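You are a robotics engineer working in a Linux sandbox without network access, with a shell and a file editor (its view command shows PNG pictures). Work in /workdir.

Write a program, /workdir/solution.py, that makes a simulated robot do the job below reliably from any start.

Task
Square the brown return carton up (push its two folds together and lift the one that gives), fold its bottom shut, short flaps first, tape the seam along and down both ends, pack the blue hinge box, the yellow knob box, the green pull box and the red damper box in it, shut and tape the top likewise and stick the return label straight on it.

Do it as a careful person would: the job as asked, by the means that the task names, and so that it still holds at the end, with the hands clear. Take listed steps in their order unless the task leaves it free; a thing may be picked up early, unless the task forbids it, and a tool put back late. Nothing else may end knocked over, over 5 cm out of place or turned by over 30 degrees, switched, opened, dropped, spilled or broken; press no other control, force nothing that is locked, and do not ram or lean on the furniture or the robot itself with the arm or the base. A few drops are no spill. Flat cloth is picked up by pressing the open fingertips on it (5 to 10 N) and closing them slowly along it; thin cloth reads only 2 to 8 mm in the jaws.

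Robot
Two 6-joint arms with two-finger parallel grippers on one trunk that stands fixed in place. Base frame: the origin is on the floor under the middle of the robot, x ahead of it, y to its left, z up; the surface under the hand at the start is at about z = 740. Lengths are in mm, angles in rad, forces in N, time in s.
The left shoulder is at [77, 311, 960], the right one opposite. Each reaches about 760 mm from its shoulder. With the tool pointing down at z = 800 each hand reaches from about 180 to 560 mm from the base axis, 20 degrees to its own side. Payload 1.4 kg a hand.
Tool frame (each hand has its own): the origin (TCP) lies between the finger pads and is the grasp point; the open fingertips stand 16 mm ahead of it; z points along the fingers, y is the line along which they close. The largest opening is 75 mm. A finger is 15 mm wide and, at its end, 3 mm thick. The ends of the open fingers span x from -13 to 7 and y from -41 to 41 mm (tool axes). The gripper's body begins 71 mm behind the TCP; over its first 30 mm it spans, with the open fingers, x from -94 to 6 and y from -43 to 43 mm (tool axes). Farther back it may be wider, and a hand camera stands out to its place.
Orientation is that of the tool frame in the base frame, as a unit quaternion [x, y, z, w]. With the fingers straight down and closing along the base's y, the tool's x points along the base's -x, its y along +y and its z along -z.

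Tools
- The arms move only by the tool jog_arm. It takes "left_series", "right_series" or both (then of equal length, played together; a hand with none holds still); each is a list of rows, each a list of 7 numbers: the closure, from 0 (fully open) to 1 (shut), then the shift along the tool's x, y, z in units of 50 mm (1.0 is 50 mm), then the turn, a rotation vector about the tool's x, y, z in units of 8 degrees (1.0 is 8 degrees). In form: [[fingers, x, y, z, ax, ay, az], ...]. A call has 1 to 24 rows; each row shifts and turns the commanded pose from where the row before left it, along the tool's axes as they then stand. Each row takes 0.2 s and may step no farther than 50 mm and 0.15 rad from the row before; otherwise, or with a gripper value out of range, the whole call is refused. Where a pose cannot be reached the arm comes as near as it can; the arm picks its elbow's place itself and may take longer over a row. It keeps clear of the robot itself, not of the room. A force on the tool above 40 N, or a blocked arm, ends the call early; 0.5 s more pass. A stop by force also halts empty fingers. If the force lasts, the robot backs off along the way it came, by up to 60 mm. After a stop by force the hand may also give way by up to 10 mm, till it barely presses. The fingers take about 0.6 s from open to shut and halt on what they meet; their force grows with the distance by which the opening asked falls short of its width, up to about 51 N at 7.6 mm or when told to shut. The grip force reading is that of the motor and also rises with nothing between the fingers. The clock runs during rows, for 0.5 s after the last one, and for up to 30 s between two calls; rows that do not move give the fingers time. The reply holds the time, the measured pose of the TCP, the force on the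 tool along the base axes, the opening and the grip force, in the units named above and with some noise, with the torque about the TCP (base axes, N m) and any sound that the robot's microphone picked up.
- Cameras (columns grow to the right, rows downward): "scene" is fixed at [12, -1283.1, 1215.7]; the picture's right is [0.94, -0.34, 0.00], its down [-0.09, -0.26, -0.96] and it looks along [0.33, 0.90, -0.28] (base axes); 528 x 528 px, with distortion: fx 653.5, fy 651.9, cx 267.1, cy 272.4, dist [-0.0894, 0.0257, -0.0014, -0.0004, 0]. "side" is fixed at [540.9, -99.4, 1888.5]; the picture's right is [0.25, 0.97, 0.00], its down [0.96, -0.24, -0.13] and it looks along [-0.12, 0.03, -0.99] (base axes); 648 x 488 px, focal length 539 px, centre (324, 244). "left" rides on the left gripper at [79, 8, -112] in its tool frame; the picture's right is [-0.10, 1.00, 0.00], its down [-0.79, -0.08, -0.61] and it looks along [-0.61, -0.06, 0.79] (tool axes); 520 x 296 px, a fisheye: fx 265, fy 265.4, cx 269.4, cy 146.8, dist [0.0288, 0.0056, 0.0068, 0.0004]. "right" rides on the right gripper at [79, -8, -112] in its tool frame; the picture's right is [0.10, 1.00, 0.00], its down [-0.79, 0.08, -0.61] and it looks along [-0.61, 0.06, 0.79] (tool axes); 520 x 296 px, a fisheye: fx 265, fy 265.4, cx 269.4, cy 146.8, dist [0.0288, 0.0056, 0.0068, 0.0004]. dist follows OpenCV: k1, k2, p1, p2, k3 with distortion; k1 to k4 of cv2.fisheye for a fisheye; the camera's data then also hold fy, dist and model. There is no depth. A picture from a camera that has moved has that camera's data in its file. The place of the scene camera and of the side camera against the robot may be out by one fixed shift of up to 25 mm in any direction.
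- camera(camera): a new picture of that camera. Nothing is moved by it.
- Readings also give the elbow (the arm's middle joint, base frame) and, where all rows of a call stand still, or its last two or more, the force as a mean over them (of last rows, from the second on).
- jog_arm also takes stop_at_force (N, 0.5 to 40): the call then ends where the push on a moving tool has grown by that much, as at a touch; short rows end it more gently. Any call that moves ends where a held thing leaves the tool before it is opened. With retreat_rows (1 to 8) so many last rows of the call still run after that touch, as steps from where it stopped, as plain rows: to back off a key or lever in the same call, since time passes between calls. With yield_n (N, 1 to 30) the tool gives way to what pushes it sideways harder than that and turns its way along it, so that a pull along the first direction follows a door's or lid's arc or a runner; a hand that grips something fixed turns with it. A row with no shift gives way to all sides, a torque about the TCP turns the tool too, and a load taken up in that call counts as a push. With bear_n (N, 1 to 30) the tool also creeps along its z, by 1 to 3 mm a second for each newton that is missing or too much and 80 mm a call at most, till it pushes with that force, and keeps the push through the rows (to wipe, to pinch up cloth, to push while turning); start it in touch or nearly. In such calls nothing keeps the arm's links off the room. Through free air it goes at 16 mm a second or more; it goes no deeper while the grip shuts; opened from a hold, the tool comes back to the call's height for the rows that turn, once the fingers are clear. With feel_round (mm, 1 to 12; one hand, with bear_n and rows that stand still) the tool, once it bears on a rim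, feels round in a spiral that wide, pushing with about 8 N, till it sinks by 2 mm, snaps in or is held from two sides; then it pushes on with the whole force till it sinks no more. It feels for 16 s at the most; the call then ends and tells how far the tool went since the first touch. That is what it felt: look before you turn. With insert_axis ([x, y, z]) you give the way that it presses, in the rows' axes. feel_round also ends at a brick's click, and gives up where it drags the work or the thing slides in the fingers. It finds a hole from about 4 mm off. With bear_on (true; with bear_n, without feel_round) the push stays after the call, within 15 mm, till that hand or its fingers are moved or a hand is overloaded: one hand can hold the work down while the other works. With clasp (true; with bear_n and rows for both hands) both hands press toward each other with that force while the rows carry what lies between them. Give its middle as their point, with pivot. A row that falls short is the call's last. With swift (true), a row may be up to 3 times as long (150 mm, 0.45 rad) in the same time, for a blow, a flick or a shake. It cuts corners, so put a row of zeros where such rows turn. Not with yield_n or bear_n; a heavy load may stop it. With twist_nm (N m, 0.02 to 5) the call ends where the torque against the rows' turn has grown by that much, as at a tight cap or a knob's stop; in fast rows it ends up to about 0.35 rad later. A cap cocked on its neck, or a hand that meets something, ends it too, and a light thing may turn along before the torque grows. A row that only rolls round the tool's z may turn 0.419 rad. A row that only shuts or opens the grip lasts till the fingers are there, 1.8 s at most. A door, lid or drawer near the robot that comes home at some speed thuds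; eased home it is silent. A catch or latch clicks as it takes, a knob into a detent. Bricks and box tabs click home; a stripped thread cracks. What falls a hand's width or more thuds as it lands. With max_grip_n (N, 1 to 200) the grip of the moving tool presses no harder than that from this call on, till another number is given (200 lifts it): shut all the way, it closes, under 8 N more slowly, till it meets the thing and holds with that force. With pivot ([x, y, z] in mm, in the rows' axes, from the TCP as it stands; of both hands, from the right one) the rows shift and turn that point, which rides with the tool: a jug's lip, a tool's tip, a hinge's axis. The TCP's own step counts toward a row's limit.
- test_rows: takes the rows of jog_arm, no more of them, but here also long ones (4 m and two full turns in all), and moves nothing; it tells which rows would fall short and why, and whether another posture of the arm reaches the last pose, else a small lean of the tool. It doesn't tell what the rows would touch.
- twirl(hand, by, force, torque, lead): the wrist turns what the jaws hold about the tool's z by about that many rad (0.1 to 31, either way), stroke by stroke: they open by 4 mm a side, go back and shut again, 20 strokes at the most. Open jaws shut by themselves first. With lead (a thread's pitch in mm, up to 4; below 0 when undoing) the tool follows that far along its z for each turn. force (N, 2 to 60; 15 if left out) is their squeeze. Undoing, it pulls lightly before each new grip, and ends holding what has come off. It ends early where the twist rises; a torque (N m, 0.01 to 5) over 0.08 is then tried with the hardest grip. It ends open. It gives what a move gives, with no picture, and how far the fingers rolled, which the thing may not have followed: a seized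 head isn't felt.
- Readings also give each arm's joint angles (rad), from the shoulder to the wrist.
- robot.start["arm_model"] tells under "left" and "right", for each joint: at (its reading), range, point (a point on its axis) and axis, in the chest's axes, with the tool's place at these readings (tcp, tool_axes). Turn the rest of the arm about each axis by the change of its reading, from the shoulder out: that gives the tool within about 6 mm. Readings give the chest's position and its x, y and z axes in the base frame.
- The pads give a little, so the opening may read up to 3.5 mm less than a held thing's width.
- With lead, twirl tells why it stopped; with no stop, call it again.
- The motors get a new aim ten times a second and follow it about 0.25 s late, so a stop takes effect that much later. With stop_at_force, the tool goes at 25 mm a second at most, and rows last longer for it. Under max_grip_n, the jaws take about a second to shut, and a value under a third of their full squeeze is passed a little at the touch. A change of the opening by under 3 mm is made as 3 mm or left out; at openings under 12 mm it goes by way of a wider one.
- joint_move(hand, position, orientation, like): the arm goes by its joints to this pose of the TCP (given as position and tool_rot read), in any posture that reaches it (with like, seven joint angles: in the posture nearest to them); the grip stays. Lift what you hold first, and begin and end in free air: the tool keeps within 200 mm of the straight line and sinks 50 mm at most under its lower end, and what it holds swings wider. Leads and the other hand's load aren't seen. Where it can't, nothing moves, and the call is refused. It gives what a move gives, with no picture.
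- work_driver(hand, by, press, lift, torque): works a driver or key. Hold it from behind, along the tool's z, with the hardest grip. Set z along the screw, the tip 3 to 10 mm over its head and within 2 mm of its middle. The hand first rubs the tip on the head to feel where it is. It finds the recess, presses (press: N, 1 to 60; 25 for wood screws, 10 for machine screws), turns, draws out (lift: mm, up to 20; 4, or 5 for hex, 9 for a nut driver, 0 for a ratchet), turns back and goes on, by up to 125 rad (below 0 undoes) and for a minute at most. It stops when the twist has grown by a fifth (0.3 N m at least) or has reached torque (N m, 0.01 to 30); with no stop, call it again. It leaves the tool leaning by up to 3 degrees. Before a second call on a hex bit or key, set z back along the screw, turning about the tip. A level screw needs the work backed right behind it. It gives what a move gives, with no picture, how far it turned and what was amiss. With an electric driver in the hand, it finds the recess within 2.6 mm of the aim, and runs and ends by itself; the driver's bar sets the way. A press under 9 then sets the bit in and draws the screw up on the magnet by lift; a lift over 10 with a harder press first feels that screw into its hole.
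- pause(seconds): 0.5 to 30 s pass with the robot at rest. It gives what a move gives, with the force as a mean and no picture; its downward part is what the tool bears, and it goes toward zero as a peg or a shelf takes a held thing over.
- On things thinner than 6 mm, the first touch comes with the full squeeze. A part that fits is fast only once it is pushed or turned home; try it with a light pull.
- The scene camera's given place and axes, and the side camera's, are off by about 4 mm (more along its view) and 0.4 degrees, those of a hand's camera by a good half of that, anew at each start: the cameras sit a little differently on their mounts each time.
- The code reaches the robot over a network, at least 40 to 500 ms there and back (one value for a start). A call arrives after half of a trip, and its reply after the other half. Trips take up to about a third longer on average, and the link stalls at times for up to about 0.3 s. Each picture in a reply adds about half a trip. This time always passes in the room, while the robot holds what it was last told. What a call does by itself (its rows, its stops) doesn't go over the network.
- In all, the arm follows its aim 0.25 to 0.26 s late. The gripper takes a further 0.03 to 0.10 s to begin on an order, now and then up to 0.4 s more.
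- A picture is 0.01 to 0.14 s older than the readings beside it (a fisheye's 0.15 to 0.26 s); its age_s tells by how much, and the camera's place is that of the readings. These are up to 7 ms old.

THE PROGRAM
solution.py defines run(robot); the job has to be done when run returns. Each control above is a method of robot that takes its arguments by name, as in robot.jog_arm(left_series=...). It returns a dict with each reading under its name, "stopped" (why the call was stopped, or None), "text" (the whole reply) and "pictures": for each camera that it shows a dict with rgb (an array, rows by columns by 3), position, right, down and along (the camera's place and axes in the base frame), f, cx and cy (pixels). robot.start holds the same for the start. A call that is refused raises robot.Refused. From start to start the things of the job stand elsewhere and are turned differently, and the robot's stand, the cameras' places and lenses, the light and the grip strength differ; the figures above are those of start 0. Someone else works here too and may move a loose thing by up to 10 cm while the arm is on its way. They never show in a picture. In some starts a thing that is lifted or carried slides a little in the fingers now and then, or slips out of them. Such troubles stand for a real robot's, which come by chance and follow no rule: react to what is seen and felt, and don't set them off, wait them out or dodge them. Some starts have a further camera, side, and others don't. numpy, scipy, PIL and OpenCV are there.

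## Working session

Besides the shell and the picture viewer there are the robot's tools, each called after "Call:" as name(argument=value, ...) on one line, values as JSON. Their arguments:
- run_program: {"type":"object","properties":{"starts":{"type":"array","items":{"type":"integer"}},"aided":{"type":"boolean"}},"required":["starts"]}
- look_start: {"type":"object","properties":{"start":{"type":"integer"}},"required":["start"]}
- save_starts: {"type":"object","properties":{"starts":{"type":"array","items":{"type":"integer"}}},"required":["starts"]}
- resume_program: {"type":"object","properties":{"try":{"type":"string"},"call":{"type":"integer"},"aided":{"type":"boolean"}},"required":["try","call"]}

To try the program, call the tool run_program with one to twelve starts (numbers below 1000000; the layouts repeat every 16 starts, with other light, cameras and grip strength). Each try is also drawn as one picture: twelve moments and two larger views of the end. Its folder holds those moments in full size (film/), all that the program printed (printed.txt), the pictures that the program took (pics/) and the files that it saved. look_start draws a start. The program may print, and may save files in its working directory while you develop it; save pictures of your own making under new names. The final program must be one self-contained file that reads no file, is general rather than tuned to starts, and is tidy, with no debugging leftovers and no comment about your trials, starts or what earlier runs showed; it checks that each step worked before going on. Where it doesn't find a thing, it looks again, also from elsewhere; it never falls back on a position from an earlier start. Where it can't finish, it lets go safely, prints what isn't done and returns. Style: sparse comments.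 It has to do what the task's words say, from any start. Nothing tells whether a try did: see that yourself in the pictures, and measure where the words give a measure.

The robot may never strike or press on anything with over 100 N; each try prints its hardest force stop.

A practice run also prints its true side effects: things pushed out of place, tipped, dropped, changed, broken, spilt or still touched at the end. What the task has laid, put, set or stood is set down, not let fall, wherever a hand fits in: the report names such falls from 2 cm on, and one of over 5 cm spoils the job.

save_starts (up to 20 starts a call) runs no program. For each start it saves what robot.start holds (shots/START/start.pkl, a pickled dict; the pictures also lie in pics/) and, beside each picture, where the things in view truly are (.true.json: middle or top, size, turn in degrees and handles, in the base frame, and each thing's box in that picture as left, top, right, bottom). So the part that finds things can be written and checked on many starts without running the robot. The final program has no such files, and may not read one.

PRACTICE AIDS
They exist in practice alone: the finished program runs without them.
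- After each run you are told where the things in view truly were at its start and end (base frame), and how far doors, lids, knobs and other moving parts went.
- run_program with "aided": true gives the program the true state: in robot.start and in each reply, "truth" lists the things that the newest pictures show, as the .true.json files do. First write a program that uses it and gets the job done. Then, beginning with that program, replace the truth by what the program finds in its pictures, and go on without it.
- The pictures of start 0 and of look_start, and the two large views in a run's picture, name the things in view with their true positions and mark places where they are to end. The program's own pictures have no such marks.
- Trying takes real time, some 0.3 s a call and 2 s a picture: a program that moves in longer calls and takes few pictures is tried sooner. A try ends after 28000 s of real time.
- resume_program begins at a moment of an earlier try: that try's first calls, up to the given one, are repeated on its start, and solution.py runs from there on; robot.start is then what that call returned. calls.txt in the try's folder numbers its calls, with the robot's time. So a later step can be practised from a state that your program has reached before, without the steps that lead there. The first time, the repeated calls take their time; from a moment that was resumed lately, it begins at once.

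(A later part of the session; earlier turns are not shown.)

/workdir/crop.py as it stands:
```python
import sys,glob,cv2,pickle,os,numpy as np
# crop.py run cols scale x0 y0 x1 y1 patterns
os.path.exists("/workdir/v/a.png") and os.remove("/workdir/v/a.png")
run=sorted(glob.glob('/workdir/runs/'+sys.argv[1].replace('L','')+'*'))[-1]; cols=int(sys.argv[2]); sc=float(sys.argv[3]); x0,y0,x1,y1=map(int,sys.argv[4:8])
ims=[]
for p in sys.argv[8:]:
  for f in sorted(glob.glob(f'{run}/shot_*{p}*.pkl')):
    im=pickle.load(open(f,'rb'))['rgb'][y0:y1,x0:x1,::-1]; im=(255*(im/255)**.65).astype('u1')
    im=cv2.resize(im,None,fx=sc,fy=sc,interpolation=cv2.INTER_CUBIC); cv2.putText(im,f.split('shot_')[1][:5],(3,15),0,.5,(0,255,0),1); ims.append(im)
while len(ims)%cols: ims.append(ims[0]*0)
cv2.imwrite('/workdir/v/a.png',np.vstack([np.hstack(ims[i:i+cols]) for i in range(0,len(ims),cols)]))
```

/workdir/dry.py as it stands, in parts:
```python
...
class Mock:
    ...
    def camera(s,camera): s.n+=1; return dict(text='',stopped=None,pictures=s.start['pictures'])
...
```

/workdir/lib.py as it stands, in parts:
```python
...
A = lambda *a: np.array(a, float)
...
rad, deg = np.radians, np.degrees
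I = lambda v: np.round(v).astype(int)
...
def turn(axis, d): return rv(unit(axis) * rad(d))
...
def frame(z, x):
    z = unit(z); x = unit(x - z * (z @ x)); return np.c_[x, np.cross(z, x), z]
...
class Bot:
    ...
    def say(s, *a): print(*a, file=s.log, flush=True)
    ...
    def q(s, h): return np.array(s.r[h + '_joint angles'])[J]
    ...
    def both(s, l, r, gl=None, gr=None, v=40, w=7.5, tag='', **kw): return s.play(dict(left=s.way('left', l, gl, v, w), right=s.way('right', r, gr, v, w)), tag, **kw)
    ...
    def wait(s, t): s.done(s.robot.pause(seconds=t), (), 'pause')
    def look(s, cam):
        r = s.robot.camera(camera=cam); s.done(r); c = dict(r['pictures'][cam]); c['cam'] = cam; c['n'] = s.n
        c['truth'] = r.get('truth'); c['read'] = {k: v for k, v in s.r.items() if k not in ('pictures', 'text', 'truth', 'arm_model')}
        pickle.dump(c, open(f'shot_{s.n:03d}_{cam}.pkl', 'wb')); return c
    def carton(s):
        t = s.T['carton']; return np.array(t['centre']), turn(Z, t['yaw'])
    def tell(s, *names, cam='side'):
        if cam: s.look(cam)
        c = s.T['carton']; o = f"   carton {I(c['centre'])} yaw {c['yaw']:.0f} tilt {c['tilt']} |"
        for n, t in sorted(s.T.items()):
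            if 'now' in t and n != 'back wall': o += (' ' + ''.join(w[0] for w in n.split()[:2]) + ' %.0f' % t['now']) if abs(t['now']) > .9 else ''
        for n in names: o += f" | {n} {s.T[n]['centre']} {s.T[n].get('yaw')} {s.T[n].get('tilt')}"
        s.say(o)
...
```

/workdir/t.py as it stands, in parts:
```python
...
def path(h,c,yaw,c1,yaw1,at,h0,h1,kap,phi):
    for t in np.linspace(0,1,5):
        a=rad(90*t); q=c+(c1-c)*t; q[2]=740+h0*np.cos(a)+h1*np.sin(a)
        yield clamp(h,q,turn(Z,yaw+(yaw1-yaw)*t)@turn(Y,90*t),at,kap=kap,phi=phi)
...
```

View /workdir/v/a.png

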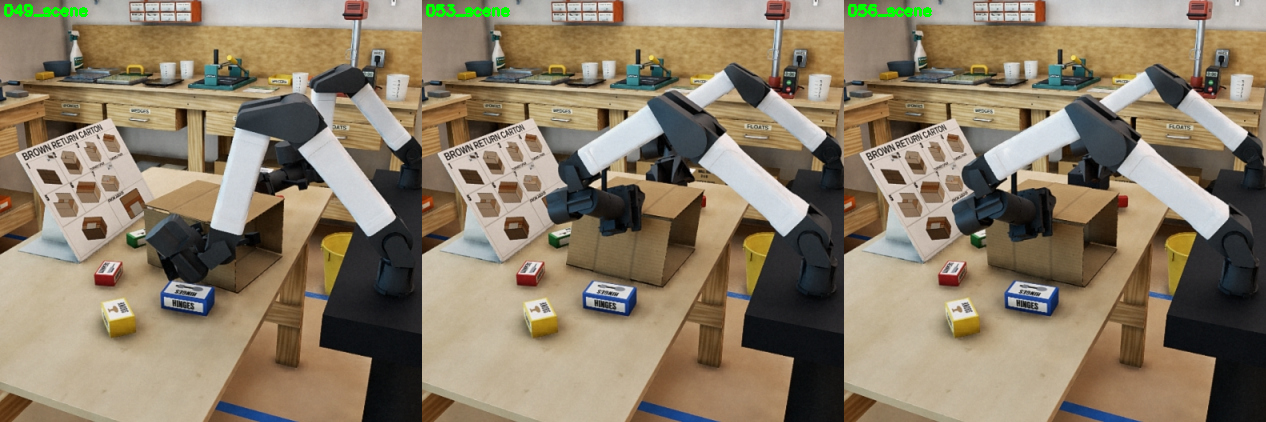

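```bash
cd /workdir
cp solution.py exp_over.py
cat > fliplib.py <<'E'
from lib import *
def clamp(h, c, C, at, F=0, gap=0, kap=38, phi=23):
    """C: columns forward, left, up at the start of the flip; at=(forward, up) offset of the contact"""
    s = 1 if h == 'left' else -1; n = -s * Y; f = turn(Y, phi) @ X
    R = C @ frame(np.cos(rad(kap)) * n + np.sin(rad(kap)) * f, -f)
    P = c + C @ A(at[0], s * (113.5 + gap), at[1]); r = R @ A(6, 0, 16); w = F * C @ n
    return (P - r, R, np.r_[w, np.cross(r, w) / 1000])
def flip(b, c, C, at, c1, yaw1, h0, h1, F=8, n=12, cuts=(0,99)):
    P = {h: [] for h in b.g}; y0 = deg(np.arctan2(C[1, 0], C[0, 0]))
    for t in np.linspace(0, 1, n + 1):
        a = rad(90 * t); q = c + (c1 - c) * t; q[2] = 755 + h0 * np.cos(a) + h1 * np.sin(a)
        for h in P: P[h].append(clamp(h, q, turn(Z, y0 + (yaw1 - y0) * t) @ turn(Y, 90 * t), at, F))
    for h in P: P[h].append(clamp(h, A(*c1[:2], 740 + h1), turn(Z, yaw1) @ turn(Y, 90), at, F))
    for i,j in zip(cuts,cuts[1:]):
        b.both(P['left'][i:j], P['right'][i:j], v=12, w=5); b.tell(); b.look('scene')
def parts(b, *names):
    b.say('   ', {n: I(b.T[n]['centre']).tolist() for n in names if n in b.T})
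E
cat > solution.py <<'E'
import sys; sys.path.insert(0,'/workdir')
from fliplib import *
def run(robot):
    b=Bot(robot,('033_start12',43),cal=12); b.tell()
    c,C=b.carton(); c[2]=740; yaw=b.T['carton']['yaw']
    W=lambda x,y,z:c+C@A(x,y,z)
    K=turn(Z,yaw+90); m=W(0,0,78); at=(0,20)
    b.both([clamp('left',m+90*Z,K,at,gap=70),clamp('left',m,K,at,gap=25)],[b.cmd['right'][0]+A(0,-40,40),clamp('right',m+90*Z,K,at,gap=70),clamp('right',m,K,at,gap=25)],gl=0,gr=0); b.tell()
    b.both([clamp('left',m,K,at),clamp('left',m,K,at,8)],[clamp('right',m,K,at),clamp('right',m,K,at,8)],v=8); b.tell(); b.look('scene')
    flip(b,m,K,at,A(430,20,0),0,78,127,cuts=(0,1,4,9,99))
    m=A(430,20,867); K=turn(Y,90)
    b.both([clamp('left',m,K,at),clamp('left',m,K,at,gap=40)],[clamp('right',m,K,at),clamp('right',m,K,at,gap=40)],v=10); b.tell(); b.look('scene')
    parts(b,'carton','back wall','left wall','right wall')
E
python3 dry.py 12 2>&1 | tail
```

```text
dry ok
```

Call:
resume_program(try="033_start12", call=43, aided=true)

```text
start 12: the program ran to its end; ended at 114 s after 21 calls; force stops 0; side effects: return carton back top is still touched; picture: runs/034_start12/film.png
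truly, at the start (base frame, mm): brown return carton middle [430.0, 133.0, 742.0], turned -94.0 degrees; blue hinge box middle [457.0, 318.0, 759.0], turned 5.0 degrees; brown return carton inside top [386.0, 137.0, 818.0], turned -94.0 degrees; yellow knob box middle [555.0, 435.0, 759.0], turned 135.0 degrees; green pull box middle [685.0, 58.0, 755.0], turned -119.0 degrees; red damper box middle [673.0, 280.0, 754.0], turned -76.0 degrees; return label middle [547.0, -405.0, 815.0], turned -90.0 degrees; brown return carton back bottom flap middle [330.0, -9.0, 751.0], turned to 0.0 degrees (shut 90.0, open 0.0); brown return carton back wall middle [418.0, -16.0, 751.0], turned to 178.0 degrees (shut 90.0, open 0.0); brown return carton left bottom flap middle [348.0, 175.0, 748.0], turned to 0.0 degrees (shut 90.0, open 0.0); brown return carton left wall middle [433.0, 168.0, 748.0], turned to 2.0 degrees (shut 90.0, open 0.0); brown return carton front bottom flap middle [341.0, 140.0, 742.0], turned to 0.0 degrees (shut 90.0, open 0.0); brown return carton back top flap middle [507.0, -23.0, 751.0], turned to 0.0 degrees (shut 90.0, open 0.0); brown return carton left top flap middle [517.0, 162.0, 748.0], turned to 0.0 degrees (shut 90.0, open 0.0); brown return carton front top flap middle [519.0, 126.0, 742.0], turned to 0.0 degrees (shut 90.0, open 0.0); red tape gun middle [545.0, -205.0, 769.0], turned 24.0 degrees
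truly, at the end (base frame, mm): brown return carton middle [430.0, 55.0, 746.0], turned -91.0 degrees; blue hinge box middle [458.0, 317.0, 759.0], turned 4.0 degrees; brown return carton inside top [391.0, 56.0, 826.0], turned -91.0 degrees; yellow knob box middle [555.0, 435.0, 759.0], turned 135.0 degrees; green pull box middle [685.0, 58.0, 755.0], turned -119.0 degrees; red damper box middle [673.0, 280.0, 754.0], turned -76.0 degrees; return label middle [547.0, -405.0, 815.0], turned -90.0 degrees; brown return carton back wall middle [442.0, 106.0, 890.0], turned to 70.0 degrees (shut 90.0, open 0.0); brown return carton left wall middle [437.0, 192.0, 817.0], turned to 110.0 degrees (shut 90.0, open 0.0); brown return carton back top flap middle [530.0, 105.0, 879.0], turned to 5.7 degrees (shut 90.0, open 0.0); brown return carton left top flap middle [522.0, 191.0, 811.0], turned to 0.4 degrees (shut 90.0, open 0.0); brown return carton right wall middle [434.0, -31.0, 818.0], turned to 110.0 degrees (shut 90.0, open 0.0); brown return carton right top flap middle [519.0, -32.0, 812.0], turned to 0.8 degrees (shut 90.0, open 0.0); brown return carton back bottom flap middle [353.0, 108.0, 897.0], turned to -0.2 degrees (shut 90.0, open 0.0); brown return carton left bottom flap middle [353.0, 193.0, 824.0], turned to 1.0 degrees (shut 90.0, open 0.0); red tape gun middle [546.0, -206.0, 769.0], turned 23.0 degrees
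truly, parts that move: brown return carton back bottom flap turns from 90 (shut) to 0 (open) degrees: 0 at the start, -0.4 to 0 on the way, -0.2 at the end; brown return carton back wall turns from 90 (shut) to 0 (open) degrees: 178 at the start, 45 to 178 on the way, 70 at the end; brown return carton left bottom flap turns from 90 (shut) to 0 (open) degrees: 0 at the start, 0 to 1 on the way, 1 at the end; brown return carton left wall turns from 90 (shut) to 0 (open) degrees: 2 at the start, 2 to 135 on the way, 110 at the end; brown return carton front bottom flap turns from 90 (shut) to 0 (open) degrees: 0 at the start, -1.1 to 0 on the way, -0 at the end; brown return carton back top flap turns from 90 (shut) to 0 (open) degrees: 0 at the start, 0 to 5.7 on the way, 5.7 at the end; brown return carton left top flap turns from 90 (shut) to 0 (open) degrees: 0 at the start, 0 to 0.4 on the way, 0.4 at the end; brown return carton front top flap turns from 90 (shut) to 0 (open) degrees: 0 at the start, 0 to 0.5 on the way, 0.5 at the end
```

```bash
cd /workdir && ./ll && python3 crop.py L 3 1 80 80 480 420 scene
```

```text
 carton [446 134 742] yaw -95 tilt 0 | lb 1 lw 92 rb 2 rw 92
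45 l [456 289 841] lag [1 0 1] [0 0 0] F [0 1 1] o 75 
45 r [429 -21 842] lag [2 -1 2] [0 0 0] F [-1 0 1] o 75 
 carton [446 134 742] yaw -95 tilt 0 | lb 1 lw 92 rb 2 rw 92
47 l [451 263 837] lag [-2 -1 -3] [0 0 0] F [0 9 -1] o 75 
47 r [430 6 844] lag [0 1 4] [0 0 0] F [0 -8 0] o 75 
 carton [446 138 742] yaw -95 tilt 0 | lb 1 lw 90 rb 2 rw 90
50 l [449 262 849] lag [-3 -2 -6] [0 1 0] F [1 7 -2] o 75 
50 r [427 5 849] lag [-3 0 -6] [0 1 0] F [0 -6 -2] o 75 
 carton [442 137 750] yaw -95 tilt 2 | lb 1 lw 93 rb 2 rw 93
53 l [446 220 899] lag [-9 -15 1] [-2 2 -2] F [-1 2 -2] o 75 
53 r [426 -8 907] lag [-11 16 9] [2 -1 4] F [-2 -2 0] o 75 
 carton [439 93 787] yaw -101 tilt 24 | lb 1 lw 123 rb 2 rw 123
56 l [449 168 928] lag [-7 -20 9] [-3 1 -2] F [-2 -1 0] o 75 
56 r [439 -55 931] lag [-9 17 12] [3 -1 3] F [-2 0 0] o 75 
 carton [419 55 742] yaw -91 tilt 0 | lb 1 lw 92 rb 1 rw 92
59 l [464 128 914] lag [12 -22 42] [-8 -5 1] F [0 2 7] o 75 
59 r [455 -93 901] lag [3 17 29] [6 -3 0] F [-2 -2 4] o 75 
 carton [419 55 746] yaw -91 tilt 4 | bt 5 lb 1 lw 85 rb 1 rt 1 rw 85
62 l [466 190 905] lag [14 0 33] [-5 -5 2] F [-1 2 8] o 75 
62 r [451 -151 874] lag [-1 -2 2] [0 0 0] F [-2 1 0] o 75 
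 carton [419 55 746] yaw -91 tilt 4 | bt 6 lb 1 lw 110 rb 1 rw 110
 {'carton': [419, 55, 746], 'back wall': [431, 106, 890], 'left wall': [426, 192, 817], 'right wall': [423, -31, 818]}
```

View /workdir/v/a.png

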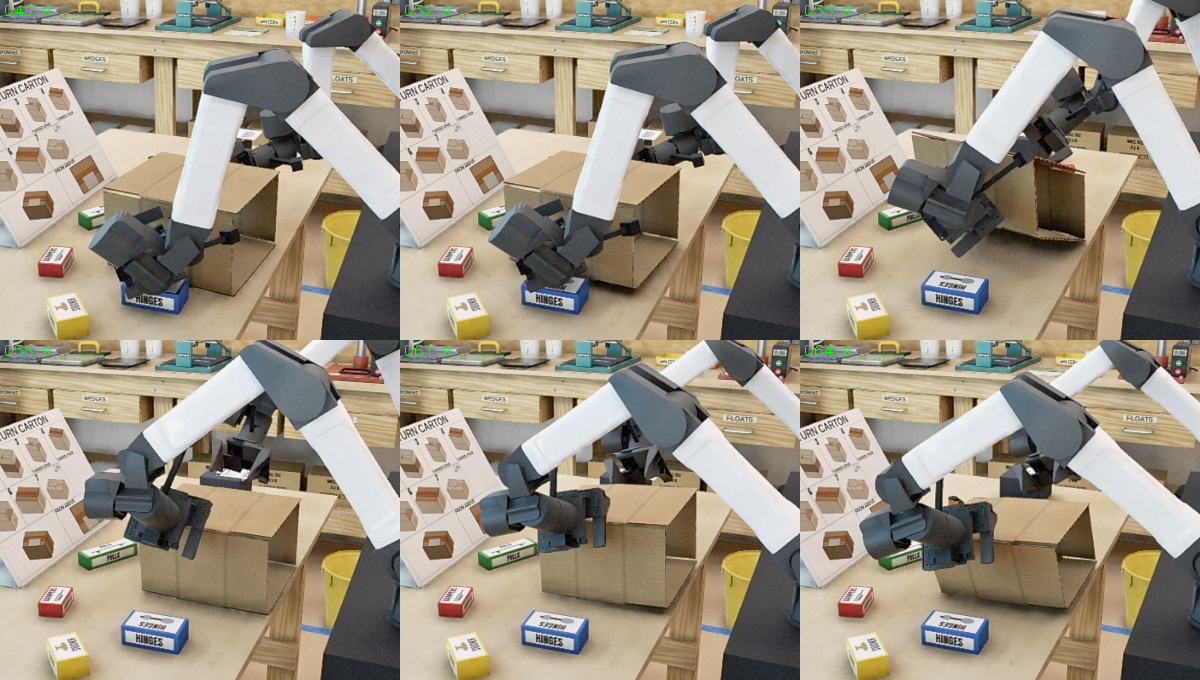

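```bash
cd /workdir && cat > solution.py <<'E'
import sys; sys.path.insert(0,'/workdir')
from fliplib import *
def run(robot):
    b=Bot(robot,('034_start12',45),cal=12); b.tell()
    c,C=b.carton(); c[2]=740; yaw=b.T['carton']['yaw']
    W=lambda x,y,z:c+C@A(x,y,z)
    K=turn(Z,yaw+90); m=W(0,0,78); at=(0,20); F=6
    def st(): b.tell(); parts(b,'back wall','back bottom flap','back top flap'); b.look('left'); b.look('right')
    b.both([clamp('left',m,K,at),clamp('left',m,K,at,F)],[clamp('right',m,K,at),clamp('right',m,K,at,F)],v=8); st()
    for z,a in ((40,0),(70,0),(70,10),(80,25)):
        b.both(*[[clamp(h,m+z*Z,K@turn(Y,a),at,F)] for h in ('left','right')],v=5,w=2); st()
E
python3 dry.py 12 2>&1 | tail
```

```text
dry ok
```

Call:
resume_program(try="034_start12", call=45, aided=true)

```text
start 12: the program ran to its end; ended at 113 s after 21 calls; force stops 0; side effects: return carton back is still touched; return carton left is still touched; picture: runs/035_start12/film.png
truly, at the start (base frame, mm): brown return carton middle [430.0, 133.0, 742.0], turned -94.0 degrees; blue hinge box middle [457.0, 318.0, 759.0], turned 5.0 degrees; brown return carton inside top [386.0, 137.0, 818.0], turned -94.0 degrees; yellow knob box middle [555.0, 435.0, 759.0], turned 135.0 degrees; green pull box middle [685.0, 58.0, 755.0], turned -119.0 degrees; red damper box middle [673.0, 280.0, 754.0], turned -76.0 degrees; return label middle [547.0, -405.0, 815.0], turned -90.0 degrees; brown return carton back bottom flap middle [330.0, -9.0, 751.0], turned to 0.0 degrees (shut 90.0, open 0.0); brown return carton back wall middle [418.0, -16.0, 751.0], turned to 178.0 degrees (shut 90.0, open 0.0); brown return carton left bottom flap middle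 [348.0, 175.0, 748.0], turned to 0.0 degrees (shut 90.0, open 0.0); brown return carton left wall middle [433.0, 168.0, 748.0], turned to 2.0 degrees (shut 90.0, open 0.0); brown return carton front bottom flap middle [341.0, 140.0, 742.0], turned to 0.0 degrees (shut 90.0, open 0.0); brown return carton back top flap middle [507.0, -23.0, 751.0], turned to 0.0 degrees (shut 90.0, open 0.0); brown return carton left top flap middle [517.0, 162.0, 748.0], turned to 0.0 degrees (shut 90.0, open 0.0); brown return carton front top flap middle [519.0, 126.0, 742.0], turned to 0.0 degrees (shut 90.0, open 0.0); red tape gun middle [545.0, -205.0, 769.0], turned 24.0 degrees
truly, at the end (base frame, mm): brown return carton middle [445.0, 129.0, 779.0], turned -98.0 degrees; blue hinge box middle [458.0, 317.0, 759.0], turned 4.0 degrees; yellow knob box middle [555.0, 435.0, 759.0], turned 135.0 degrees; green pull box middle [685.0, 58.0, 755.0], turned -119.0 degrees; red damper box middle [673.0, 280.0, 754.0], turned -76.0 degrees; return label middle [547.0, -405.0, 815.0], turned -90.0 degrees; brown return carton left wall middle [460.0, 237.0, 894.0], turned to 113.9 degrees (shut 90.0, open 0.0); brown return carton left top flap middle [544.0, 226.0, 894.0], turned to -0.0 degrees (shut 90.0, open 0.0); brown return carton left bottom flap middle [375.0, 248.0, 894.0], turned to 1.0 degrees (shut 90.0, open 0.0); brown return carton right wall middle [431.0, 29.0, 818.0], turned to 113.9 degrees (shut 90.0, open 0.0); brown return carton back wall middle [446.0, 137.0, 933.0], turned to 66.2 degrees (shut 90.0, open 0.0); brown return carton right top flap middle [515.0, 17.0, 818.0], turned to 0.0 degrees (shut 90.0, open 0.0); brown return carton back top flap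 middle [534.0, 125.0, 933.0], turned to 0.2 degrees (shut 90.0, open 0.0); brown return carton right bottom flap middle [347.0, 41.0, 818.0], turned to 1.4 degrees (shut 90.0, open 0.0); brown return carton back bottom flap middle [358.0, 149.0, 933.0], turned to -0.4 degrees (shut 90.0, open 0.0); brown return carton front top flap middle [533.0, 117.0, 780.0], turned to 0.9 degrees (shut 90.0, open 0.0)
truly, parts that move: brown return carton back bottom flap turns from 90 (shut) to 0 (open) degrees: 0 at the start, -0.4 to 0 on the way, -0.4 at the end; brown return carton back wall turns from 90 (shut) to 0 (open) degrees: 178 at the start, 66 to 178 on the way, 66.2 at the end; brown return carton left bottom flap turns from 90 (shut) to 0 (open) degrees: 0 at the start, 0 to 1 on the way, 1 at the end; brown return carton left wall turns from 90 (shut) to 0 (open) degrees: 2 at the start, 2 to 114 on the way, 113.9 at the end; brown return carton front bottom flap turns from 90 (shut) to 0 (open) degrees: 0 at the start, 0 to 0 on the way, 0 at the end; brown return carton back top flap turns from 90 (shut) to 0 (open) degrees: 0 at the start, 0 to 0.2 on the way, 0.2 at the end; brown return carton left top flap turns from 90 (shut) to 0 (open) degrees: 0 at the start, 0 to 0 on the way, -0 at the end; brown return carton front top flap turns from 90 (shut) to 0 (open) degrees: 0 at the start, 0 to 0.9 on the way, 0.9 at the end
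```

```bash
cd /workdir && ./ll && python3 crop.py L 5 .6 0 0 520 296 left right
```

```text
 carton [446 134 742] yaw -95 tilt 0 | lb 1 lw 92 rb 2 rw 92
47 l [451 263 837] lag [-2 0 -3] [0 0 0] F [0 6 0] o 75 
47 r [430 5 843] lag [0 0 3] [0 0 0] F [-2 -6 1] o 75 
 carton [447 138 742] yaw -95 tilt 0 | lb 1 lw 90 rb 2 rw 90
 {'back wall': [447, 139, 895], 'back bottom flap': [358, 147, 896], 'back top flap': [535, 132, 895]}
51 l [451 262 874] lag [-2 -1 -6] [0 2 0] F [2 7 -1] o 75 
51 r [429 4 873] lag [-1 -1 -7] [-1 1 0] F [0 -7 -1] o 75 
 carton [442 137 775] yaw -95 tilt 2 | lb 1 lw 92 rb 2 rw 92
 {'back wall': [446, 139, 928], 'back bottom flap': [357, 146, 930], 'back top flap': [534, 131, 926]}
55 l [451 262 905] lag [-2 -2 -5] [0 2 0] F [1 4 -1] o 75 
55 r [429 4 903] lag [-1 -1 -7] [-1 1 0] F [0 -4 -3] o 75 
 carton [442 137 805] yaw -95 tilt 3 | lb 1 lw 93 rb 2 rw 93
 {'back wall': [446, 138, 959], 'back bottom flap': [357, 146, 961], 'back top flap': [534, 130, 957]}
59 l [451 254 910] lag [-5 -10 0] [-1 1 -2] F [0 3 0] o 75 
59 r [429 10 912] lag [-5 5 2] [1 0 2] F [0 -3 -1] o 75 
 carton [435 132 779] yaw -98 tilt 20 | lb 1 lw 113 rb 1 rw 113
 {'back wall': [435, 138, 932], 'back bottom flap': [347, 150, 933], 'back top flap': [523, 125, 932]}
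63 l [457 252 923] lag [-6 -10 3] [-1 1 -1] F [0 1 0] o 75 
63 r [432 15 926] lag [-8 11 6] [0 -3 4] F [-1 -2 0] o 75 
 carton [434 129 780] yaw -98 tilt 20 | lb 1 lw 114 rb 1 rw 114
 {'back wall': [435, 137, 933], 'back bottom flap': [347, 149, 933], 'back top flap': [523, 125, 933]}
```

View /workdir/v/a.png

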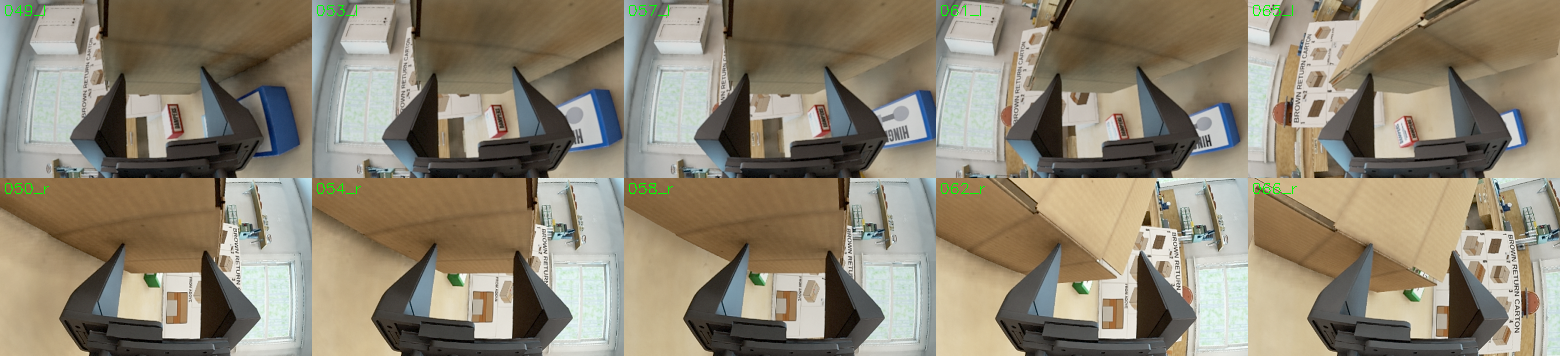

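```bash
cd /workdir && cat > solution.py <<'E'
import sys; sys.path.insert(0,'/workdir')
from fliplib import *
def run(robot):
    b=Bot(robot,('034_start12',45),cal=12); b.tell()
    c,C=b.carton(); c[2]=740; yaw=b.T['carton']['yaw']
    W=lambda x,y,z:c+C@A(x,y,z)
    K=turn(Z,yaw+90); m=W(0,0,78); at=(0,14); F=13
    def st(): b.tell(); parts(b,'left wall','right wall','back bottom flap','back top flap')
    b.both([clamp('left',m,K,at),clamp('left',m,K,at,F)],[clamp('right',m,K,at),clamp('right',m,K,at,F)],v=8); st()
    for z,a in ((70,0),(70,10),(80,25),(90,60),(80,90)):
        b.both(*[[clamp(h,m+z*Z-Y*a,K@turn(Y,a),at,F)] for h in ('left','right')],v=8,w=3); st()
    b.look('scene')
    b.both(*[[clamp(h,m+48*Z-Y*a,K@turn(Y,a),at,F)] for h in ('left','right')],v=8,w=3); st()
    b.both(*[[clamp(h,m+48*Z-Y*a,K@turn(Y,a),at),clamp(h,m+48*Z-Y*a,K@turn(Y,a),at,gap=40)] for h in ('left','right')],v=8,w=3); st()
    b.look('scene')
E
python3 dry.py 12 2>&1 | tail
```

```text
   UNREACHABLE left [462.3 171.9 902.7] 12.9 [ -6. 100. 112. 154.  73. 137.] < 57  l [464 137
   UNREACHABLE left [462.3 171.9 894.7] 7.2 [ -6. 101. 113. 154.  73. 137.] < 60  l [454 138
   UNREACHABLE left [463.6 187.9 870.7] 4.1 [-10. 107. 111. 154.  75. 132.] < 62  l [477 216
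dry ok
```

Call:
resume_program(try="034_start12", call=45, aided=true)

```text
start 12: the program ran to its end; ended at 120 s after 19 calls; force stops 0; side effects: return carton back top is still touched; picture: runs/036_start12/film.png
truly, at the start (base frame, mm): brown return carton middle [430.0, 133.0, 742.0], turned -94.0 degrees; blue hinge box middle [457.0, 318.0, 759.0], turned 5.0 degrees; brown return carton inside top [386.0, 137.0, 818.0], turned -94.0 degrees; yellow knob box middle [555.0, 435.0, 759.0], turned 135.0 degrees; green pull box middle [685.0, 58.0, 755.0], turned -119.0 degrees; red damper box middle [673.0, 280.0, 754.0], turned -76.0 degrees; return label middle [547.0, -405.0, 815.0], turned -90.0 degrees; brown return carton back bottom flap middle [330.0, -9.0, 751.0], turned to 0.0 degrees (shut 90.0, open 0.0); brown return carton back wall middle [418.0, -16.0, 751.0], turned to 178.0 degrees (shut 90.0, open 0.0); brown return carton left bottom flap middle [348.0, 175.0, 748.0], turned to 0.0 degrees (shut 90.0, open 0.0); brown return carton left wall middle [433.0, 168.0, 748.0], turned to 2.0 degrees (shut 90.0, open 0.0); brown return carton front bottom flap middle [341.0, 140.0, 742.0], turned to 0.0 degrees (shut 90.0, open 0.0); brown return carton back top flap middle [507.0, -23.0, 751.0], turned to 0.0 degrees (shut 90.0, open 0.0); brown return carton left top flap middle [517.0, 162.0, 748.0], turned to 0.0 degrees (shut 90.0, open 0.0); brown return carton front top flap middle [519.0, 126.0, 742.0], turned to 0.0 degrees (shut 90.0, open 0.0); red tape gun middle [545.0, -205.0, 769.0], turned 24.0 degrees
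truly, at the end (base frame, mm): brown return carton middle [396.0, 56.0, 764.0], turned -104.0 degrees; blue hinge box middle [458.0, 317.0, 759.0], turned 4.0 degrees; brown return carton inside top [357.0, 82.0, 839.0], turned -104.0 degrees; yellow knob box middle [555.0, 435.0, 759.0], turned 135.0 degrees; green pull box middle [685.0, 58.0, 755.0], turned -119.0 degrees; red damper box middle [673.0, 280.0, 754.0], turned -76.0 degrees; return label middle [547.0, -405.0, 815.0], turned -90.0 degrees; brown return carton back top flap middle [512.0, 152.0, 854.0], turned to 2.4 degrees (shut 90.0, open 0.0); brown return carton left top flap middle [521.0, 200.0, 785.0], turned to -1.1 degrees (shut 90.0, open 0.0); brown return carton back wall middle [427.0, 174.0, 855.0], turned to 47.6 degrees (shut 90.0, open 0.0); brown return carton left wall middle [438.0, 220.0, 786.0], turned to 132.4 degrees (shut 90.0, open 0.0); brown return carton right top flap middle [466.0, -12.0, 834.0], turned to -0.3 degrees (shut 90.0, open 0.0); brown return carton right wall middle [384.0, 10.0, 834.0], turned to 132.4 degrees (shut 90.0, open 0.0); brown return carton back bottom flap middle [341.0, 197.0, 855.0], turned to -0.2 degrees (shut 90.0, open 0.0); red tape gun middle [546.0, -206.0, 769.0], turned 23.0 degrees; brown return carton left bottom flap middle [356.0, 241.0, 786.0], turned to 1.0 degrees (shut 90.0, open 0.0)
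truly, parts that move: brown return carton back bottom flap turns from 90 (shut) to 0 (open) degrees: 0 at the start, -0.4 to 0 on the way, -0.2 at the end; brown return carton back wall turns from 90 (shut) to 0 (open) degrees: 178 at the start, 47.6 to 178 on the way, 47.6 at the end; brown return carton left bottom flap turns from 90 (shut) to 0 (open) degrees: 0 at the start, 0 to 1 on the way, 1 at the end; brown return carton left wall turns from 90 (shut) to 0 (open) degrees: 2 at the start, 2 to 132.4 on the way, 132.4 at the end; brown return carton front bottom flap turns from 90 (shut) to 0 (open) degrees: 0 at the start, 0 to 0 on the way, -0 at the end; brown return carton back top flap turns from 90 (shut) to 0 (open) degrees: 0 at the start, 0 to 6.5 on the way, 2.4 at the end; brown return carton left top flap turns from 90 (shut) to 0 (open) degrees: 0 at the start, -1.1 to 1.4 on the way, -1.1 at the end; brown return carton front top flap turns from 90 (shut) to 0 (open) degrees: 0 at the start, 0 to 0 on the way, 0 at the end
```

```bash
cd /workdir && ./ll
```

```text
 carton [446 134 742] yaw -95 tilt 0 | lb 1 lw 92 rb 2 rw 92
47 l [452 262 835] lag [-1 -1 1] [0 -1 -1] F [2 11 2] o 75 
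47 r [429 8 839] lag [-1 3 5] [1 0 1] F [-2 -12 1] o 75 
 carton [446 139 742] yaw -95 tilt 0 | lb 1 lw 90 rb 2 rw 90
 {'left wall': [456, 251, 819], 'right wall': [437, 28, 819], 'back bottom flap': [358, 147, 896], 'back top flap': [535, 132, 895]}
49 l [450 260 901] lag [-3 -4 -3] [-1 1 0] F [0 12 -1] o 75 
49 r [427 6 896] lag [-3 1 -8] [-1 1 1] F [1 -11 -4] o 75 
 carton [439 136 803] yaw -95 tilt 3 | lb 1 lw 93 rb 2 rw 93
 {'left wall': [451, 248, 884], 'right wall': [433, 26, 875], 'back bottom flap': [357, 145, 960], 'back top flap': [534, 131, 953]}
51 l [452 244 915] lag [-4 -10 10] [-3 0 -2] F [3 8 1] o 75 
51 r [417 11 913] lag [-16 16 9] [1 -1 6] F [-2 -6 0] o 75 
 carton [428 121 782] yaw -101 tilt 22 | lb 1 lw 118 rb 1 rw 118
 {'left wall': [450, 230, 899], 'right wall': [409, 26, 818], 'back bottom flap': [344, 152, 935], 'back top flap': [518, 117, 935]}
53 l [444 210 923] lag [-15 -29 8] [-5 2 -4] F [-2 1 0] o 75 
53 r [418 8 937] lag [-19 28 23] [4 -3 8] F [-1 -1 0] o 75 
 carton [405 98 798] yaw -98 tilt 31 | lb 1 lw 126 rb 1 rw 126
 {'left wall': [420, 199, 930], 'right wall': [392, 8, 818], 'back bottom flap': [319, 122, 951], 'back top flap': [494, 96, 950]}
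55 l [457 169 935] lag [-12 -33 15] [-5 2 -3] F [-2 -1 0] o 75 
55 r [431 -28 942] lag [-15 29 22] [4 -6 8] F [-3 0 0] o 75 
 carton [396 56 742] yaw -96 tilt 0 | lb 1 lw 92 rb 1 rw 92
 {'left wall': [408, 170, 819], 'right wall': [385, -52, 819], 'back bottom flap': [308, 71, 895], 'back top flap': [485, 53, 895]}
 UNREACHABLE left [472.8 175. 904.5] 11.2 [-7. 101. 106. 154. 73. 135.]
57 l [481 135 913] lag [7 -37 10] [-5 -5 -1] F [-6 0 1] o 75 
57 r [444 -59 922] lag [-6 27 19] [5 -2 3] F [-2 0 -1] o 75 
 carton [397 57 746] yaw -96 tilt 4 | bt 2 lb 1 lw 90 rb 1 rw 90
 {'left wall': [414, 167, 822], 'right wall': [390, -55, 822], 'back bottom flap': [320, 65, 905], 'back top flap': [496, 46, 891]}
 UNREACHABLE left [473.3 171.9 894.7] 19.9 [-6. 106. 102. 154. 73. 137.]
60 l [482 136 907] lag [9 -36 36] [-8 -5 0] F [-1 1 8] o 75 
60 r [449 -58 911] lag [-1 29 40] [9 -4 3] F [-1 -2 5] o 75 
 carton [396 56 747] yaw -96 tilt 5 | bt 6 lb 1 lt 1 lw 90 rb 1 rw 90
 {'left wall': [415, 168, 823], 'right wall': [392, -55, 823], 'back bottom flap': [323, 66, 908], 'back top flap': [498, 47, 887]}
 UNREACHABLE left [473.3 171.9 870.7] 3.8 [-6. 110. 105. 154. 73. 137.]
62 l [500 214 861] lag [23 2 -10] [1 -9 0] F [3 1 1] o 75 
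62 r [447 -127 873] lag [0 -1 2] [0 0 0] F [-1 1 1] o 75 
 carton [385 56 764] yaw -104 tilt 12 | bt 2 lb 1 lt -1 lw 132 rb 1 rw 132
 {'left wall': [427, 220, 786], 'right wall': [373, 10, 834], 'back bottom flap': [330, 197, 855], 'back top flap': [501, 152, 854]}
```

```bash
cd /workdir && cat > solution.py <<'E'
import sys; sys.path.insert(0,'/workdir')
from fliplib import *
def run(robot):
    b=Bot(robot,('034_start12',45),cal=12); b.tell()
    c,C=b.carton(); c[2]=740; yaw=b.T['carton']['yaw']
    W=lambda x,y,z:c+C@A(x,y,z)
    K=turn(Z,yaw+90); m=W(0,0,78); at=(0,10); F=9
    def st(): b.tell(); parts(b,'left wall','right wall','back bottom flap','back top flap'); b.look('right')
    b.both([clamp('left',m,K,at),clamp('left',m,K,at,F)],[clamp('right',m,K,at),clamp('right',m,K,at,F)],v=8)
    for z,a in ((70,0),(70,0),(70,1),(70,2),(70,4),(70,6),(70,9)):
        b.both(*[[clamp(h,m+z*Z,K@turn(Y,a),at,F)] for h in ('left','right')],v=8,w=1); st()
        if a==0: b.wait(8)
E
python3 dry.py 12 2>&1 | tail
```

```text
dry ok
```

Call:
resume_program(try="034_start12", call=45, aided=true)

```text
start 12: the program ran to its end; ended at 132 s after 25 calls; force stops 0; side effects: return carton right is still touched; return carton left is still touched; picture: runs/037_start12/film.png
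truly, at the start (base frame, mm): brown return carton middle [430.0, 133.0, 742.0], turned -94.0 degrees; blue hinge box middle [457.0, 318.0, 759.0], turned 5.0 degrees; brown return carton inside top [386.0, 137.0, 818.0], turned -94.0 degrees; yellow knob box middle [555.0, 435.0, 759.0], turned 135.0 degrees; green pull box middle [685.0, 58.0, 755.0], turned -119.0 degrees; red damper box middle [673.0, 280.0, 754.0], turned -76.0 degrees; return label middle [547.0, -405.0, 815.0], turned -90.0 degrees; brown return carton back bottom flap middle [330.0, -9.0, 751.0], turned to 0.0 degrees (shut 90.0, open 0.0); brown return carton back wall middle [418.0, -16.0, 751.0], turned to 178.0 degrees (shut 90.0, open 0.0); brown return carton left bottom flap middle [348.0, 175.0, 748.0], turned to 0.0 degrees (shut 90.0, open 0.0); brown return carton left wall middle [433.0, 168.0, 748.0], turned to 2.0 degrees (shut 90.0, open 0.0); brown return carton front bottom flap middle [341.0, 140.0, 742.0], turned to 0.0 degrees (shut 90.0, open 0.0); brown return carton back top flap middle [507.0, -23.0, 751.0], turned to 0.0 degrees (shut 90.0, open 0.0); brown return carton left top flap middle [517.0, 162.0, 748.0], turned to 0.0 degrees (shut 90.0, open 0.0); brown return carton front top flap middle [519.0, 126.0, 742.0], turned to 0.0 degrees (shut 90.0, open 0.0); red tape gun middle [545.0, -205.0, 769.0], turned 24.0 degrees
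truly, at the end (base frame, mm): brown return carton middle [446.0, 135.0, 777.0], turned -97.0 degrees; blue hinge box middle [459.0, 313.0, 759.0], turned 2.0 degrees; brown return carton inside top [398.0, 116.0, 850.0], turned -97.0 degrees; yellow knob box middle [555.0, 435.0, 759.0], turned 135.0 degrees; green pull box middle [685.0, 58.0, 755.0], turned -119.0 degrees; red damper box middle [673.0, 280.0, 754.0], turned -76.0 degrees; return label middle [547.0, -405.0, 815.0], turned -90.0 degrees; brown return carton left wall middle [459.0, 242.0, 889.0], turned to 111.3 degrees (shut 90.0, open 0.0); brown return carton left top flap middle [544.0, 232.0, 889.0], turned to 0.0 degrees (shut 90.0, open 0.0); brown return carton right wall middle [433.0, 32.0, 818.0], turned to 111.3 degrees (shut 90.0, open 0.0); brown return carton left bottom flap middle [375.0, 252.0, 889.0], turned to 1.0 degrees (shut 90.0, open 0.0); brown return carton right top flap middle [517.0, 21.0, 818.0], turned to 0.0 degrees (shut 90.0, open 0.0); brown return carton back wall middle [446.0, 140.0, 930.0], turned to 68.7 degrees (shut 90.0, open 0.0); brown return carton right bottom flap middle [348.0, 44.0, 818.0], turned to 1.5 degrees (shut 90.0, open 0.0); brown return carton back top flap middle [534.0, 129.0, 930.0], turned to 0.2 degrees (shut 90.0, open 0.0); brown return carton back bottom flap middle [358.0, 151.0, 931.0], turned to -0.4 degrees (shut 90.0, open 0.0)
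truly, parts that move: brown return carton back bottom flap turns from 90 (shut) to 0 (open) degrees: 0 at the start, -0.4 to 0 on the way, -0.4 at the end; brown return carton back wall turns from 90 (shut) to 0 (open) degrees: 178 at the start, 68.7 to 178 on the way, 68.7 at the end; brown return carton left bottom flap turns from 90 (shut) to 0 (open) degrees: 0 at the start, 0 to 1 on the way, 1 at the end; brown return carton left wall turns from 90 (shut) to 0 (open) degrees: 2 at the start, 2 to 111.3 on the way, 111.3 at the end; brown return carton front bottom flap turns from 90 (shut) to 0 (open) degrees: 0 at the start, 0 to 0 on the way, -0 at the end; brown return carton back top flap turns from 90 (shut) to 0 (open) degrees: 0 at the start, 0 to 0.2 on the way, 0.2 at the end; brown return carton left top flap turns from 90 (shut) to 0 (open) degrees: 0 at the start, 0 to 0 on the way, 0 at the end; brown return carton front top flap turns from 90 (shut) to 0 (open) degrees: 0 at the start, 0 to 0 on the way, 0 at the end
```

```bash
cd /workdir && ./ll
```

```text
 carton [446 134 742] yaw -95 tilt 0 | lb 1 lw 92 rb 2 rw 92
47 l [454 264 833] lag [1 0 3] [0 -1 0] F [1 8 2] o 75 
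47 r [429 7 834] lag [-1 2 4] [1 0 0] F [-2 -8 1] o 75 
48 l [450 262 895] lag [-3 -2 -5] [0 1 0] F [0 8 -2] o 75 
48 r [427 5 892] lag [-3 0 -8] [0 2 0] F [1 -7 -3] o 75 
 carton [439 138 801] yaw -94 tilt 2 | lb 1 lw 91 rb 2 rw 91
 {'left wall': [450, 249, 880], 'right wall': [433, 26, 876], 'back bottom flap': [356, 145, 958], 'back top flap': [533, 132, 951]}
52 l [450 261 895] lag [-2 -2 -5] [0 1 0] F [1 8 -2] o 75 
52 r [427 5 892] lag [-3 0 -8] [0 2 0] F [0 -8 -2] o 75 
 carton [439 137 801] yaw -95 tilt 2 | lb 1 lw 92 rb 2 rw 92
 {'left wall': [451, 249, 880], 'right wall': [433, 26, 876], 'back bottom flap': [356, 145, 958], 'back top flap': [533, 131, 952]}
56 l [451 261 897] lag [-2 -2 -3] [0 1 0] F [0 8 -2] o 75 
56 r [426 5 893] lag [-4 0 -7] [0 1 0] F [-1 -8 -2] o 75 
 carton [438 137 802] yaw -95 tilt 3 | lb 1 lw 92 rb 2 rw 92
 {'left wall': [451, 249, 881], 'right wall': [432, 26, 877], 'back bottom flap': [357, 146, 960], 'back top flap': [534, 131, 951]}
59 l [451 261 897] lag [-2 -2 -3] [0 0 0] F [1 8 0] o 75 
59 r [426 5 893] lag [-4 0 -7] [-1 1 0] F [-1 -8 -2] o 75 
 carton [437 137 803] yaw -95 tilt 4 | lb 1 lw 92 rb 2 rw 92
 {'left wall': [450, 249, 881], 'right wall': [432, 26, 877], 'back bottom flap': [357, 145, 961], 'back top flap': [534, 131, 951]}
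62 l [451 262 897] lag [-3 -2 -3] [0 0 -1] F [1 8 -1] o 75 
62 r [428 5 893] lag [-3 0 -7] [-1 1 0] F [-2 -8 -3] o 75 
 carton [434 138 803] yaw -94 tilt 5 | lb 1 lw 92 rb 2 rw 92
 {'left wall': [450, 250, 882], 'right wall': [433, 27, 877], 'back bottom flap': [360, 145, 965], 'back top flap': [537, 132, 948]}
65 l [451 255 899] lag [-2 -8 -1] [-1 1 -1] F [2 7 -1] o 75 
65 r [424 10 899] lag [-7 5 -2] [0 0 2] F [0 -4 -2] o 75 
 carton [435 135 775] yaw -97 tilt 18 | lb 1 lw 109 rb 2 rw 109
 {'left wall': [447, 243, 885], 'right wall': [423, 31, 819], 'back bottom flap': [347, 148, 929], 'back top flap': [523, 128, 928]}
68 l [453 256 903] lag [-2 -8 2] [-1 0 -2] F [0 4 0] o 75 
68 r [423 13 902] lag [-9 8 2] [1 0 3] F [0 -5 0] o 75 
 carton [435 135 777] yaw -97 tilt 19 | lb 1 lw 111 rb 2 rw 111
 {'left wall': [448, 242, 889], 'right wall': [422, 32, 818], 'back bottom flap': [347, 151, 931], 'back top flap': [523, 129, 930]}
```

```bash
cd /workdir && cat > solution.py <<'E'
import sys; sys.path.insert(0,'/workdir')
from fliplib import *
def run(robot):
    b=Bot(robot,('037_start12',48),cal=12); b.tell()
    c,C=A(446,134,740),turn(Z,-95); yaw=-95
    W=lambda x,y,z:c+C@A(x,y,z)
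    K=turn(Z,yaw+90); m=W(0,0,78); at=(0,10); F=9
    def st(): b.tell(); parts(b,'left wall','right wall','back bottom flap','back top flap'); b.look('right')
    for y,z,a in ((-15,70,0),(-50,70,0),(-100,90,0),(-100,90,-8),(-100,90,0),(-100,90,8)):
        b.both(*[[clamp(h,m+z*Z+y*Y,K@turn(Y,a),at,F)] for h in ('left','right')],v=8,w=2); st()
E
python3 dry.py 12 2>&1 | tail
```

```text
dry ok
```

Call:
resume_program(try="037_start12", call=48, aided=true)

```text
start 12: the program ran to its end; ended at 117 s after 19 calls; force stops 0; side effects: return carton back is still touched; return carton left is still touched; picture: runs/038_start12/film.png
truly, at the start (base frame, mm): brown return carton middle [430.0, 133.0, 742.0], turned -94.0 degrees; blue hinge box middle [457.0, 318.0, 759.0], turned 5.0 degrees; brown return carton inside top [386.0, 137.0, 818.0], turned -94.0 degrees; yellow knob box middle [555.0, 435.0, 759.0], turned 135.0 degrees; green pull box middle [685.0, 58.0, 755.0], turned -119.0 degrees; red damper box middle [673.0, 280.0, 754.0], turned -76.0 degrees; return label middle [547.0, -405.0, 815.0], turned -90.0 degrees; brown return carton back bottom flap middle [330.0, -9.0, 751.0], turned to 0.0 degrees (shut 90.0, open 0.0); brown return carton back wall middle [418.0, -16.0, 751.0], turned to 178.0 degrees (shut 90.0, open 0.0); brown return carton left bottom flap middle [348.0, 175.0, 748.0], turned to 0.0 degrees (shut 90.0, open 0.0); brown return carton left wall middle [433.0, 168.0, 748.0], turned to 2.0 degrees (shut 90.0, open 0.0); brown return carton front bottom flap middle [341.0, 140.0, 742.0], turned to 0.0 degrees (shut 90.0, open 0.0); brown return carton back top flap middle [507.0, -23.0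, 751.0], turned to 0.0 degrees (shut 90.0, open 0.0); brown return carton left top flap middle [517.0, 162.0, 748.0], turned to 0.0 degrees (shut 90.0, open 0.0); brown return carton front top flap middle [519.0, 126.0, 742.0], turned to 0.0 degrees (shut 90.0, open 0.0); red tape gun middle [545.0, -205.0, 769.0], turned 24.0 degrees
truly, at the end (base frame, mm): brown return carton middle [428.0, 12.0, 761.0], turned -94.0 degrees; blue hinge box middle [459.0, 313.0, 759.0], turned 2.0 degrees; brown return carton inside top [383.0, 1.0, 837.0], turned -94.0 degrees; yellow knob box middle [555.0, 435.0, 759.0], turned 135.0 degrees; green pull box middle [685.0, 58.0, 755.0], turned -119.0 degrees; red damper box middle [673.0, 280.0, 754.0], turned -76.0 degrees; return label middle [547.0, -405.0, 815.0], turned -90.0 degrees; brown return carton left wall middle [436.0, 133.0, 857.0], turned to 109.0 degrees (shut 90.0, open 0.0); brown return carton left top flap middle [521.0, 128.0, 857.0], turned to 0.0 degrees (shut 90.0, open 0.0); brown return carton back wall middle [430.0, 34.0, 913.0], turned to 71.0 degrees (shut 90.0, open 0.0); brown return carton right wall middle [422.0, -86.0, 818.0], turned to 109.0 degrees (shut 90.0, open 0.0); brown return carton left bottom flap middle [352.0, 138.0, 857.0], turned to 1.0 degrees (shut 90.0, open 0.0); brown return carton back top flap middle [518.0, 29.0, 913.0], turned to 0.3 degrees (shut 90.0, open 0.0); brown return carton right top flap middle [507.0, -92.0, 818.0], turned to 0.0 degrees (shut 90.0, open 0.0); brown return carton back bottom flap middle [341.0, 40.0, 913.0], turned to -0.2 degrees (shut 90.0, open 0.0); brown return carton right bottom flap middle [337.0, -80.0, 818.0], turned to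 1.4 degrees (shut 90.0, open 0.0)
truly, parts that move: brown return carton back bottom flap turns from 90 (shut) to 0 (open) degrees: 0 at the start, -0.4 to 0 on the way, -0.2 at the end; brown return carton back wall turns from 90 (shut) to 0 (open) degrees: 178 at the start, 68.6 to 178 on the way, 71 at the end; brown return carton left bottom flap turns from 90 (shut) to 0 (open) degrees: 0 at the start, 0 to 1 on the way, 1 at the end; brown return carton left wall turns from 90 (shut) to 0 (open) degrees: 2 at the start, 2 to 111.4 on the way, 109 at the end; brown return carton front bottom flap turns from 90 (shut) to 0 (open) degrees: 0 at the start, 0 to 0 on the way, -0 at the end; brown return carton back top flap turns from 90 (shut) to 0 (open) degrees: 0 at the start, 0 to 0.3 on the way, 0.3 at the end; brown return carton left top flap turns from 90 (shut) to 0 (open) degrees: 0 at the start, 0 to 0 on the way, 0 at the end; brown return carton front top flap turns from 90 (shut) to 0 (open) degrees: 0 at the start, 0 to 0 on the way, 0 at the end
```

```bash
cd /workdir && ./ll
```

```text
 carton [439 138 801] yaw -94 tilt 2 | lb 1 lw 91 rb 2 rw 91
50 l [450 247 897] lag [-3 -1 -3] [-1 1 -1] F [2 8 -1] o 75 
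50 r [428 -10 892] lag [-2 0 -8] [-1 1 0] F [0 -7 -2] o 75 
 carton [440 123 802] yaw -94 tilt 2 | lb 1 lw 92 rb 2 rw 92
 {'left wall': [450, 235, 881], 'right wall': [434, 12, 876], 'back bottom flap': [356, 130, 958], 'back top flap': [533, 117, 953]}
53 l [449 211 896] lag [-3 -2 -4] [0 1 -1] F [2 8 -1] o 75 
53 r [428 -46 893] lag [-2 -1 -7] [-1 1 0] F [1 -8 -2] o 75 
 carton [440 87 802] yaw -94 tilt 2 | lb 1 lw 91 rb 2 rw 91
 {'left wall': [451, 199, 880], 'right wall': [435, -24, 878], 'back bottom flap': [356, 94, 958], 'back top flap': [534, 81, 953]}
56 l [450 162 916] lag [-3 -2 -4] [0 1 -1] F [1 8 -1] o 75 
56 r [428 -95 915] lag [-2 0 -5] [0 1 0] F [0 -7 -2] o 75 
 carton [441 37 823] yaw -94 tilt 2 | lb 1 lw 90 rb 2 rw 90
 {'left wall': [452, 149, 899], 'right wall': [434, -74, 900], 'back bottom flap': [357, 45, 979], 'back top flap': [534, 31, 974]}
59 l [448 161 918] lag [-3 -3 -2] [0 0 -1] F [1 8 0] o 75 
59 r [426 -95 918] lag [-3 0 -1] [0 1 0] F [-1 -8 0] o 75 
 carton [453 37 827] yaw -95 tilt 7 | lb 1 lw 89 rb 2 rw 89
 {'left wall': [453, 148, 902], 'right wall': [435, -74, 905], 'back bottom flap': [347, 44, 969], 'back top flap': [523, 30, 990]}
62 l [451 162 915] lag [-2 -2 -5] [0 0 -1] F [0 6 -1] o 75 
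62 r [428 -95 917] lag [-2 0 -3] [0 1 0] F [1 -7 -4] o 75 
 carton [442 38 824] yaw -95 tilt 2 | lb 1 lw 89 rb 2 rw 89
 {'left wall': [453, 149, 898], 'right wall': [435, -74, 903], 'back bottom flap': [357, 45, 980], 'back top flap': [534, 30, 975]}
65 l [448 156 915] lag [-6 -8 -6] [0 0 -2] F [0 4 -1] o 75 
65 r [429 -90 924] lag [-3 5 3] [0 -1 2] F [0 -2 0] o 75 
 carton [417 12 762] yaw -94 tilt 11 | lb 1 lw 110 rb 1 rw 110
 {'left wall': [425, 133, 859], 'right wall': [411, -86, 818], 'back bottom flap': [330, 41, 914], 'back top flap': [508, 29, 914]}
```

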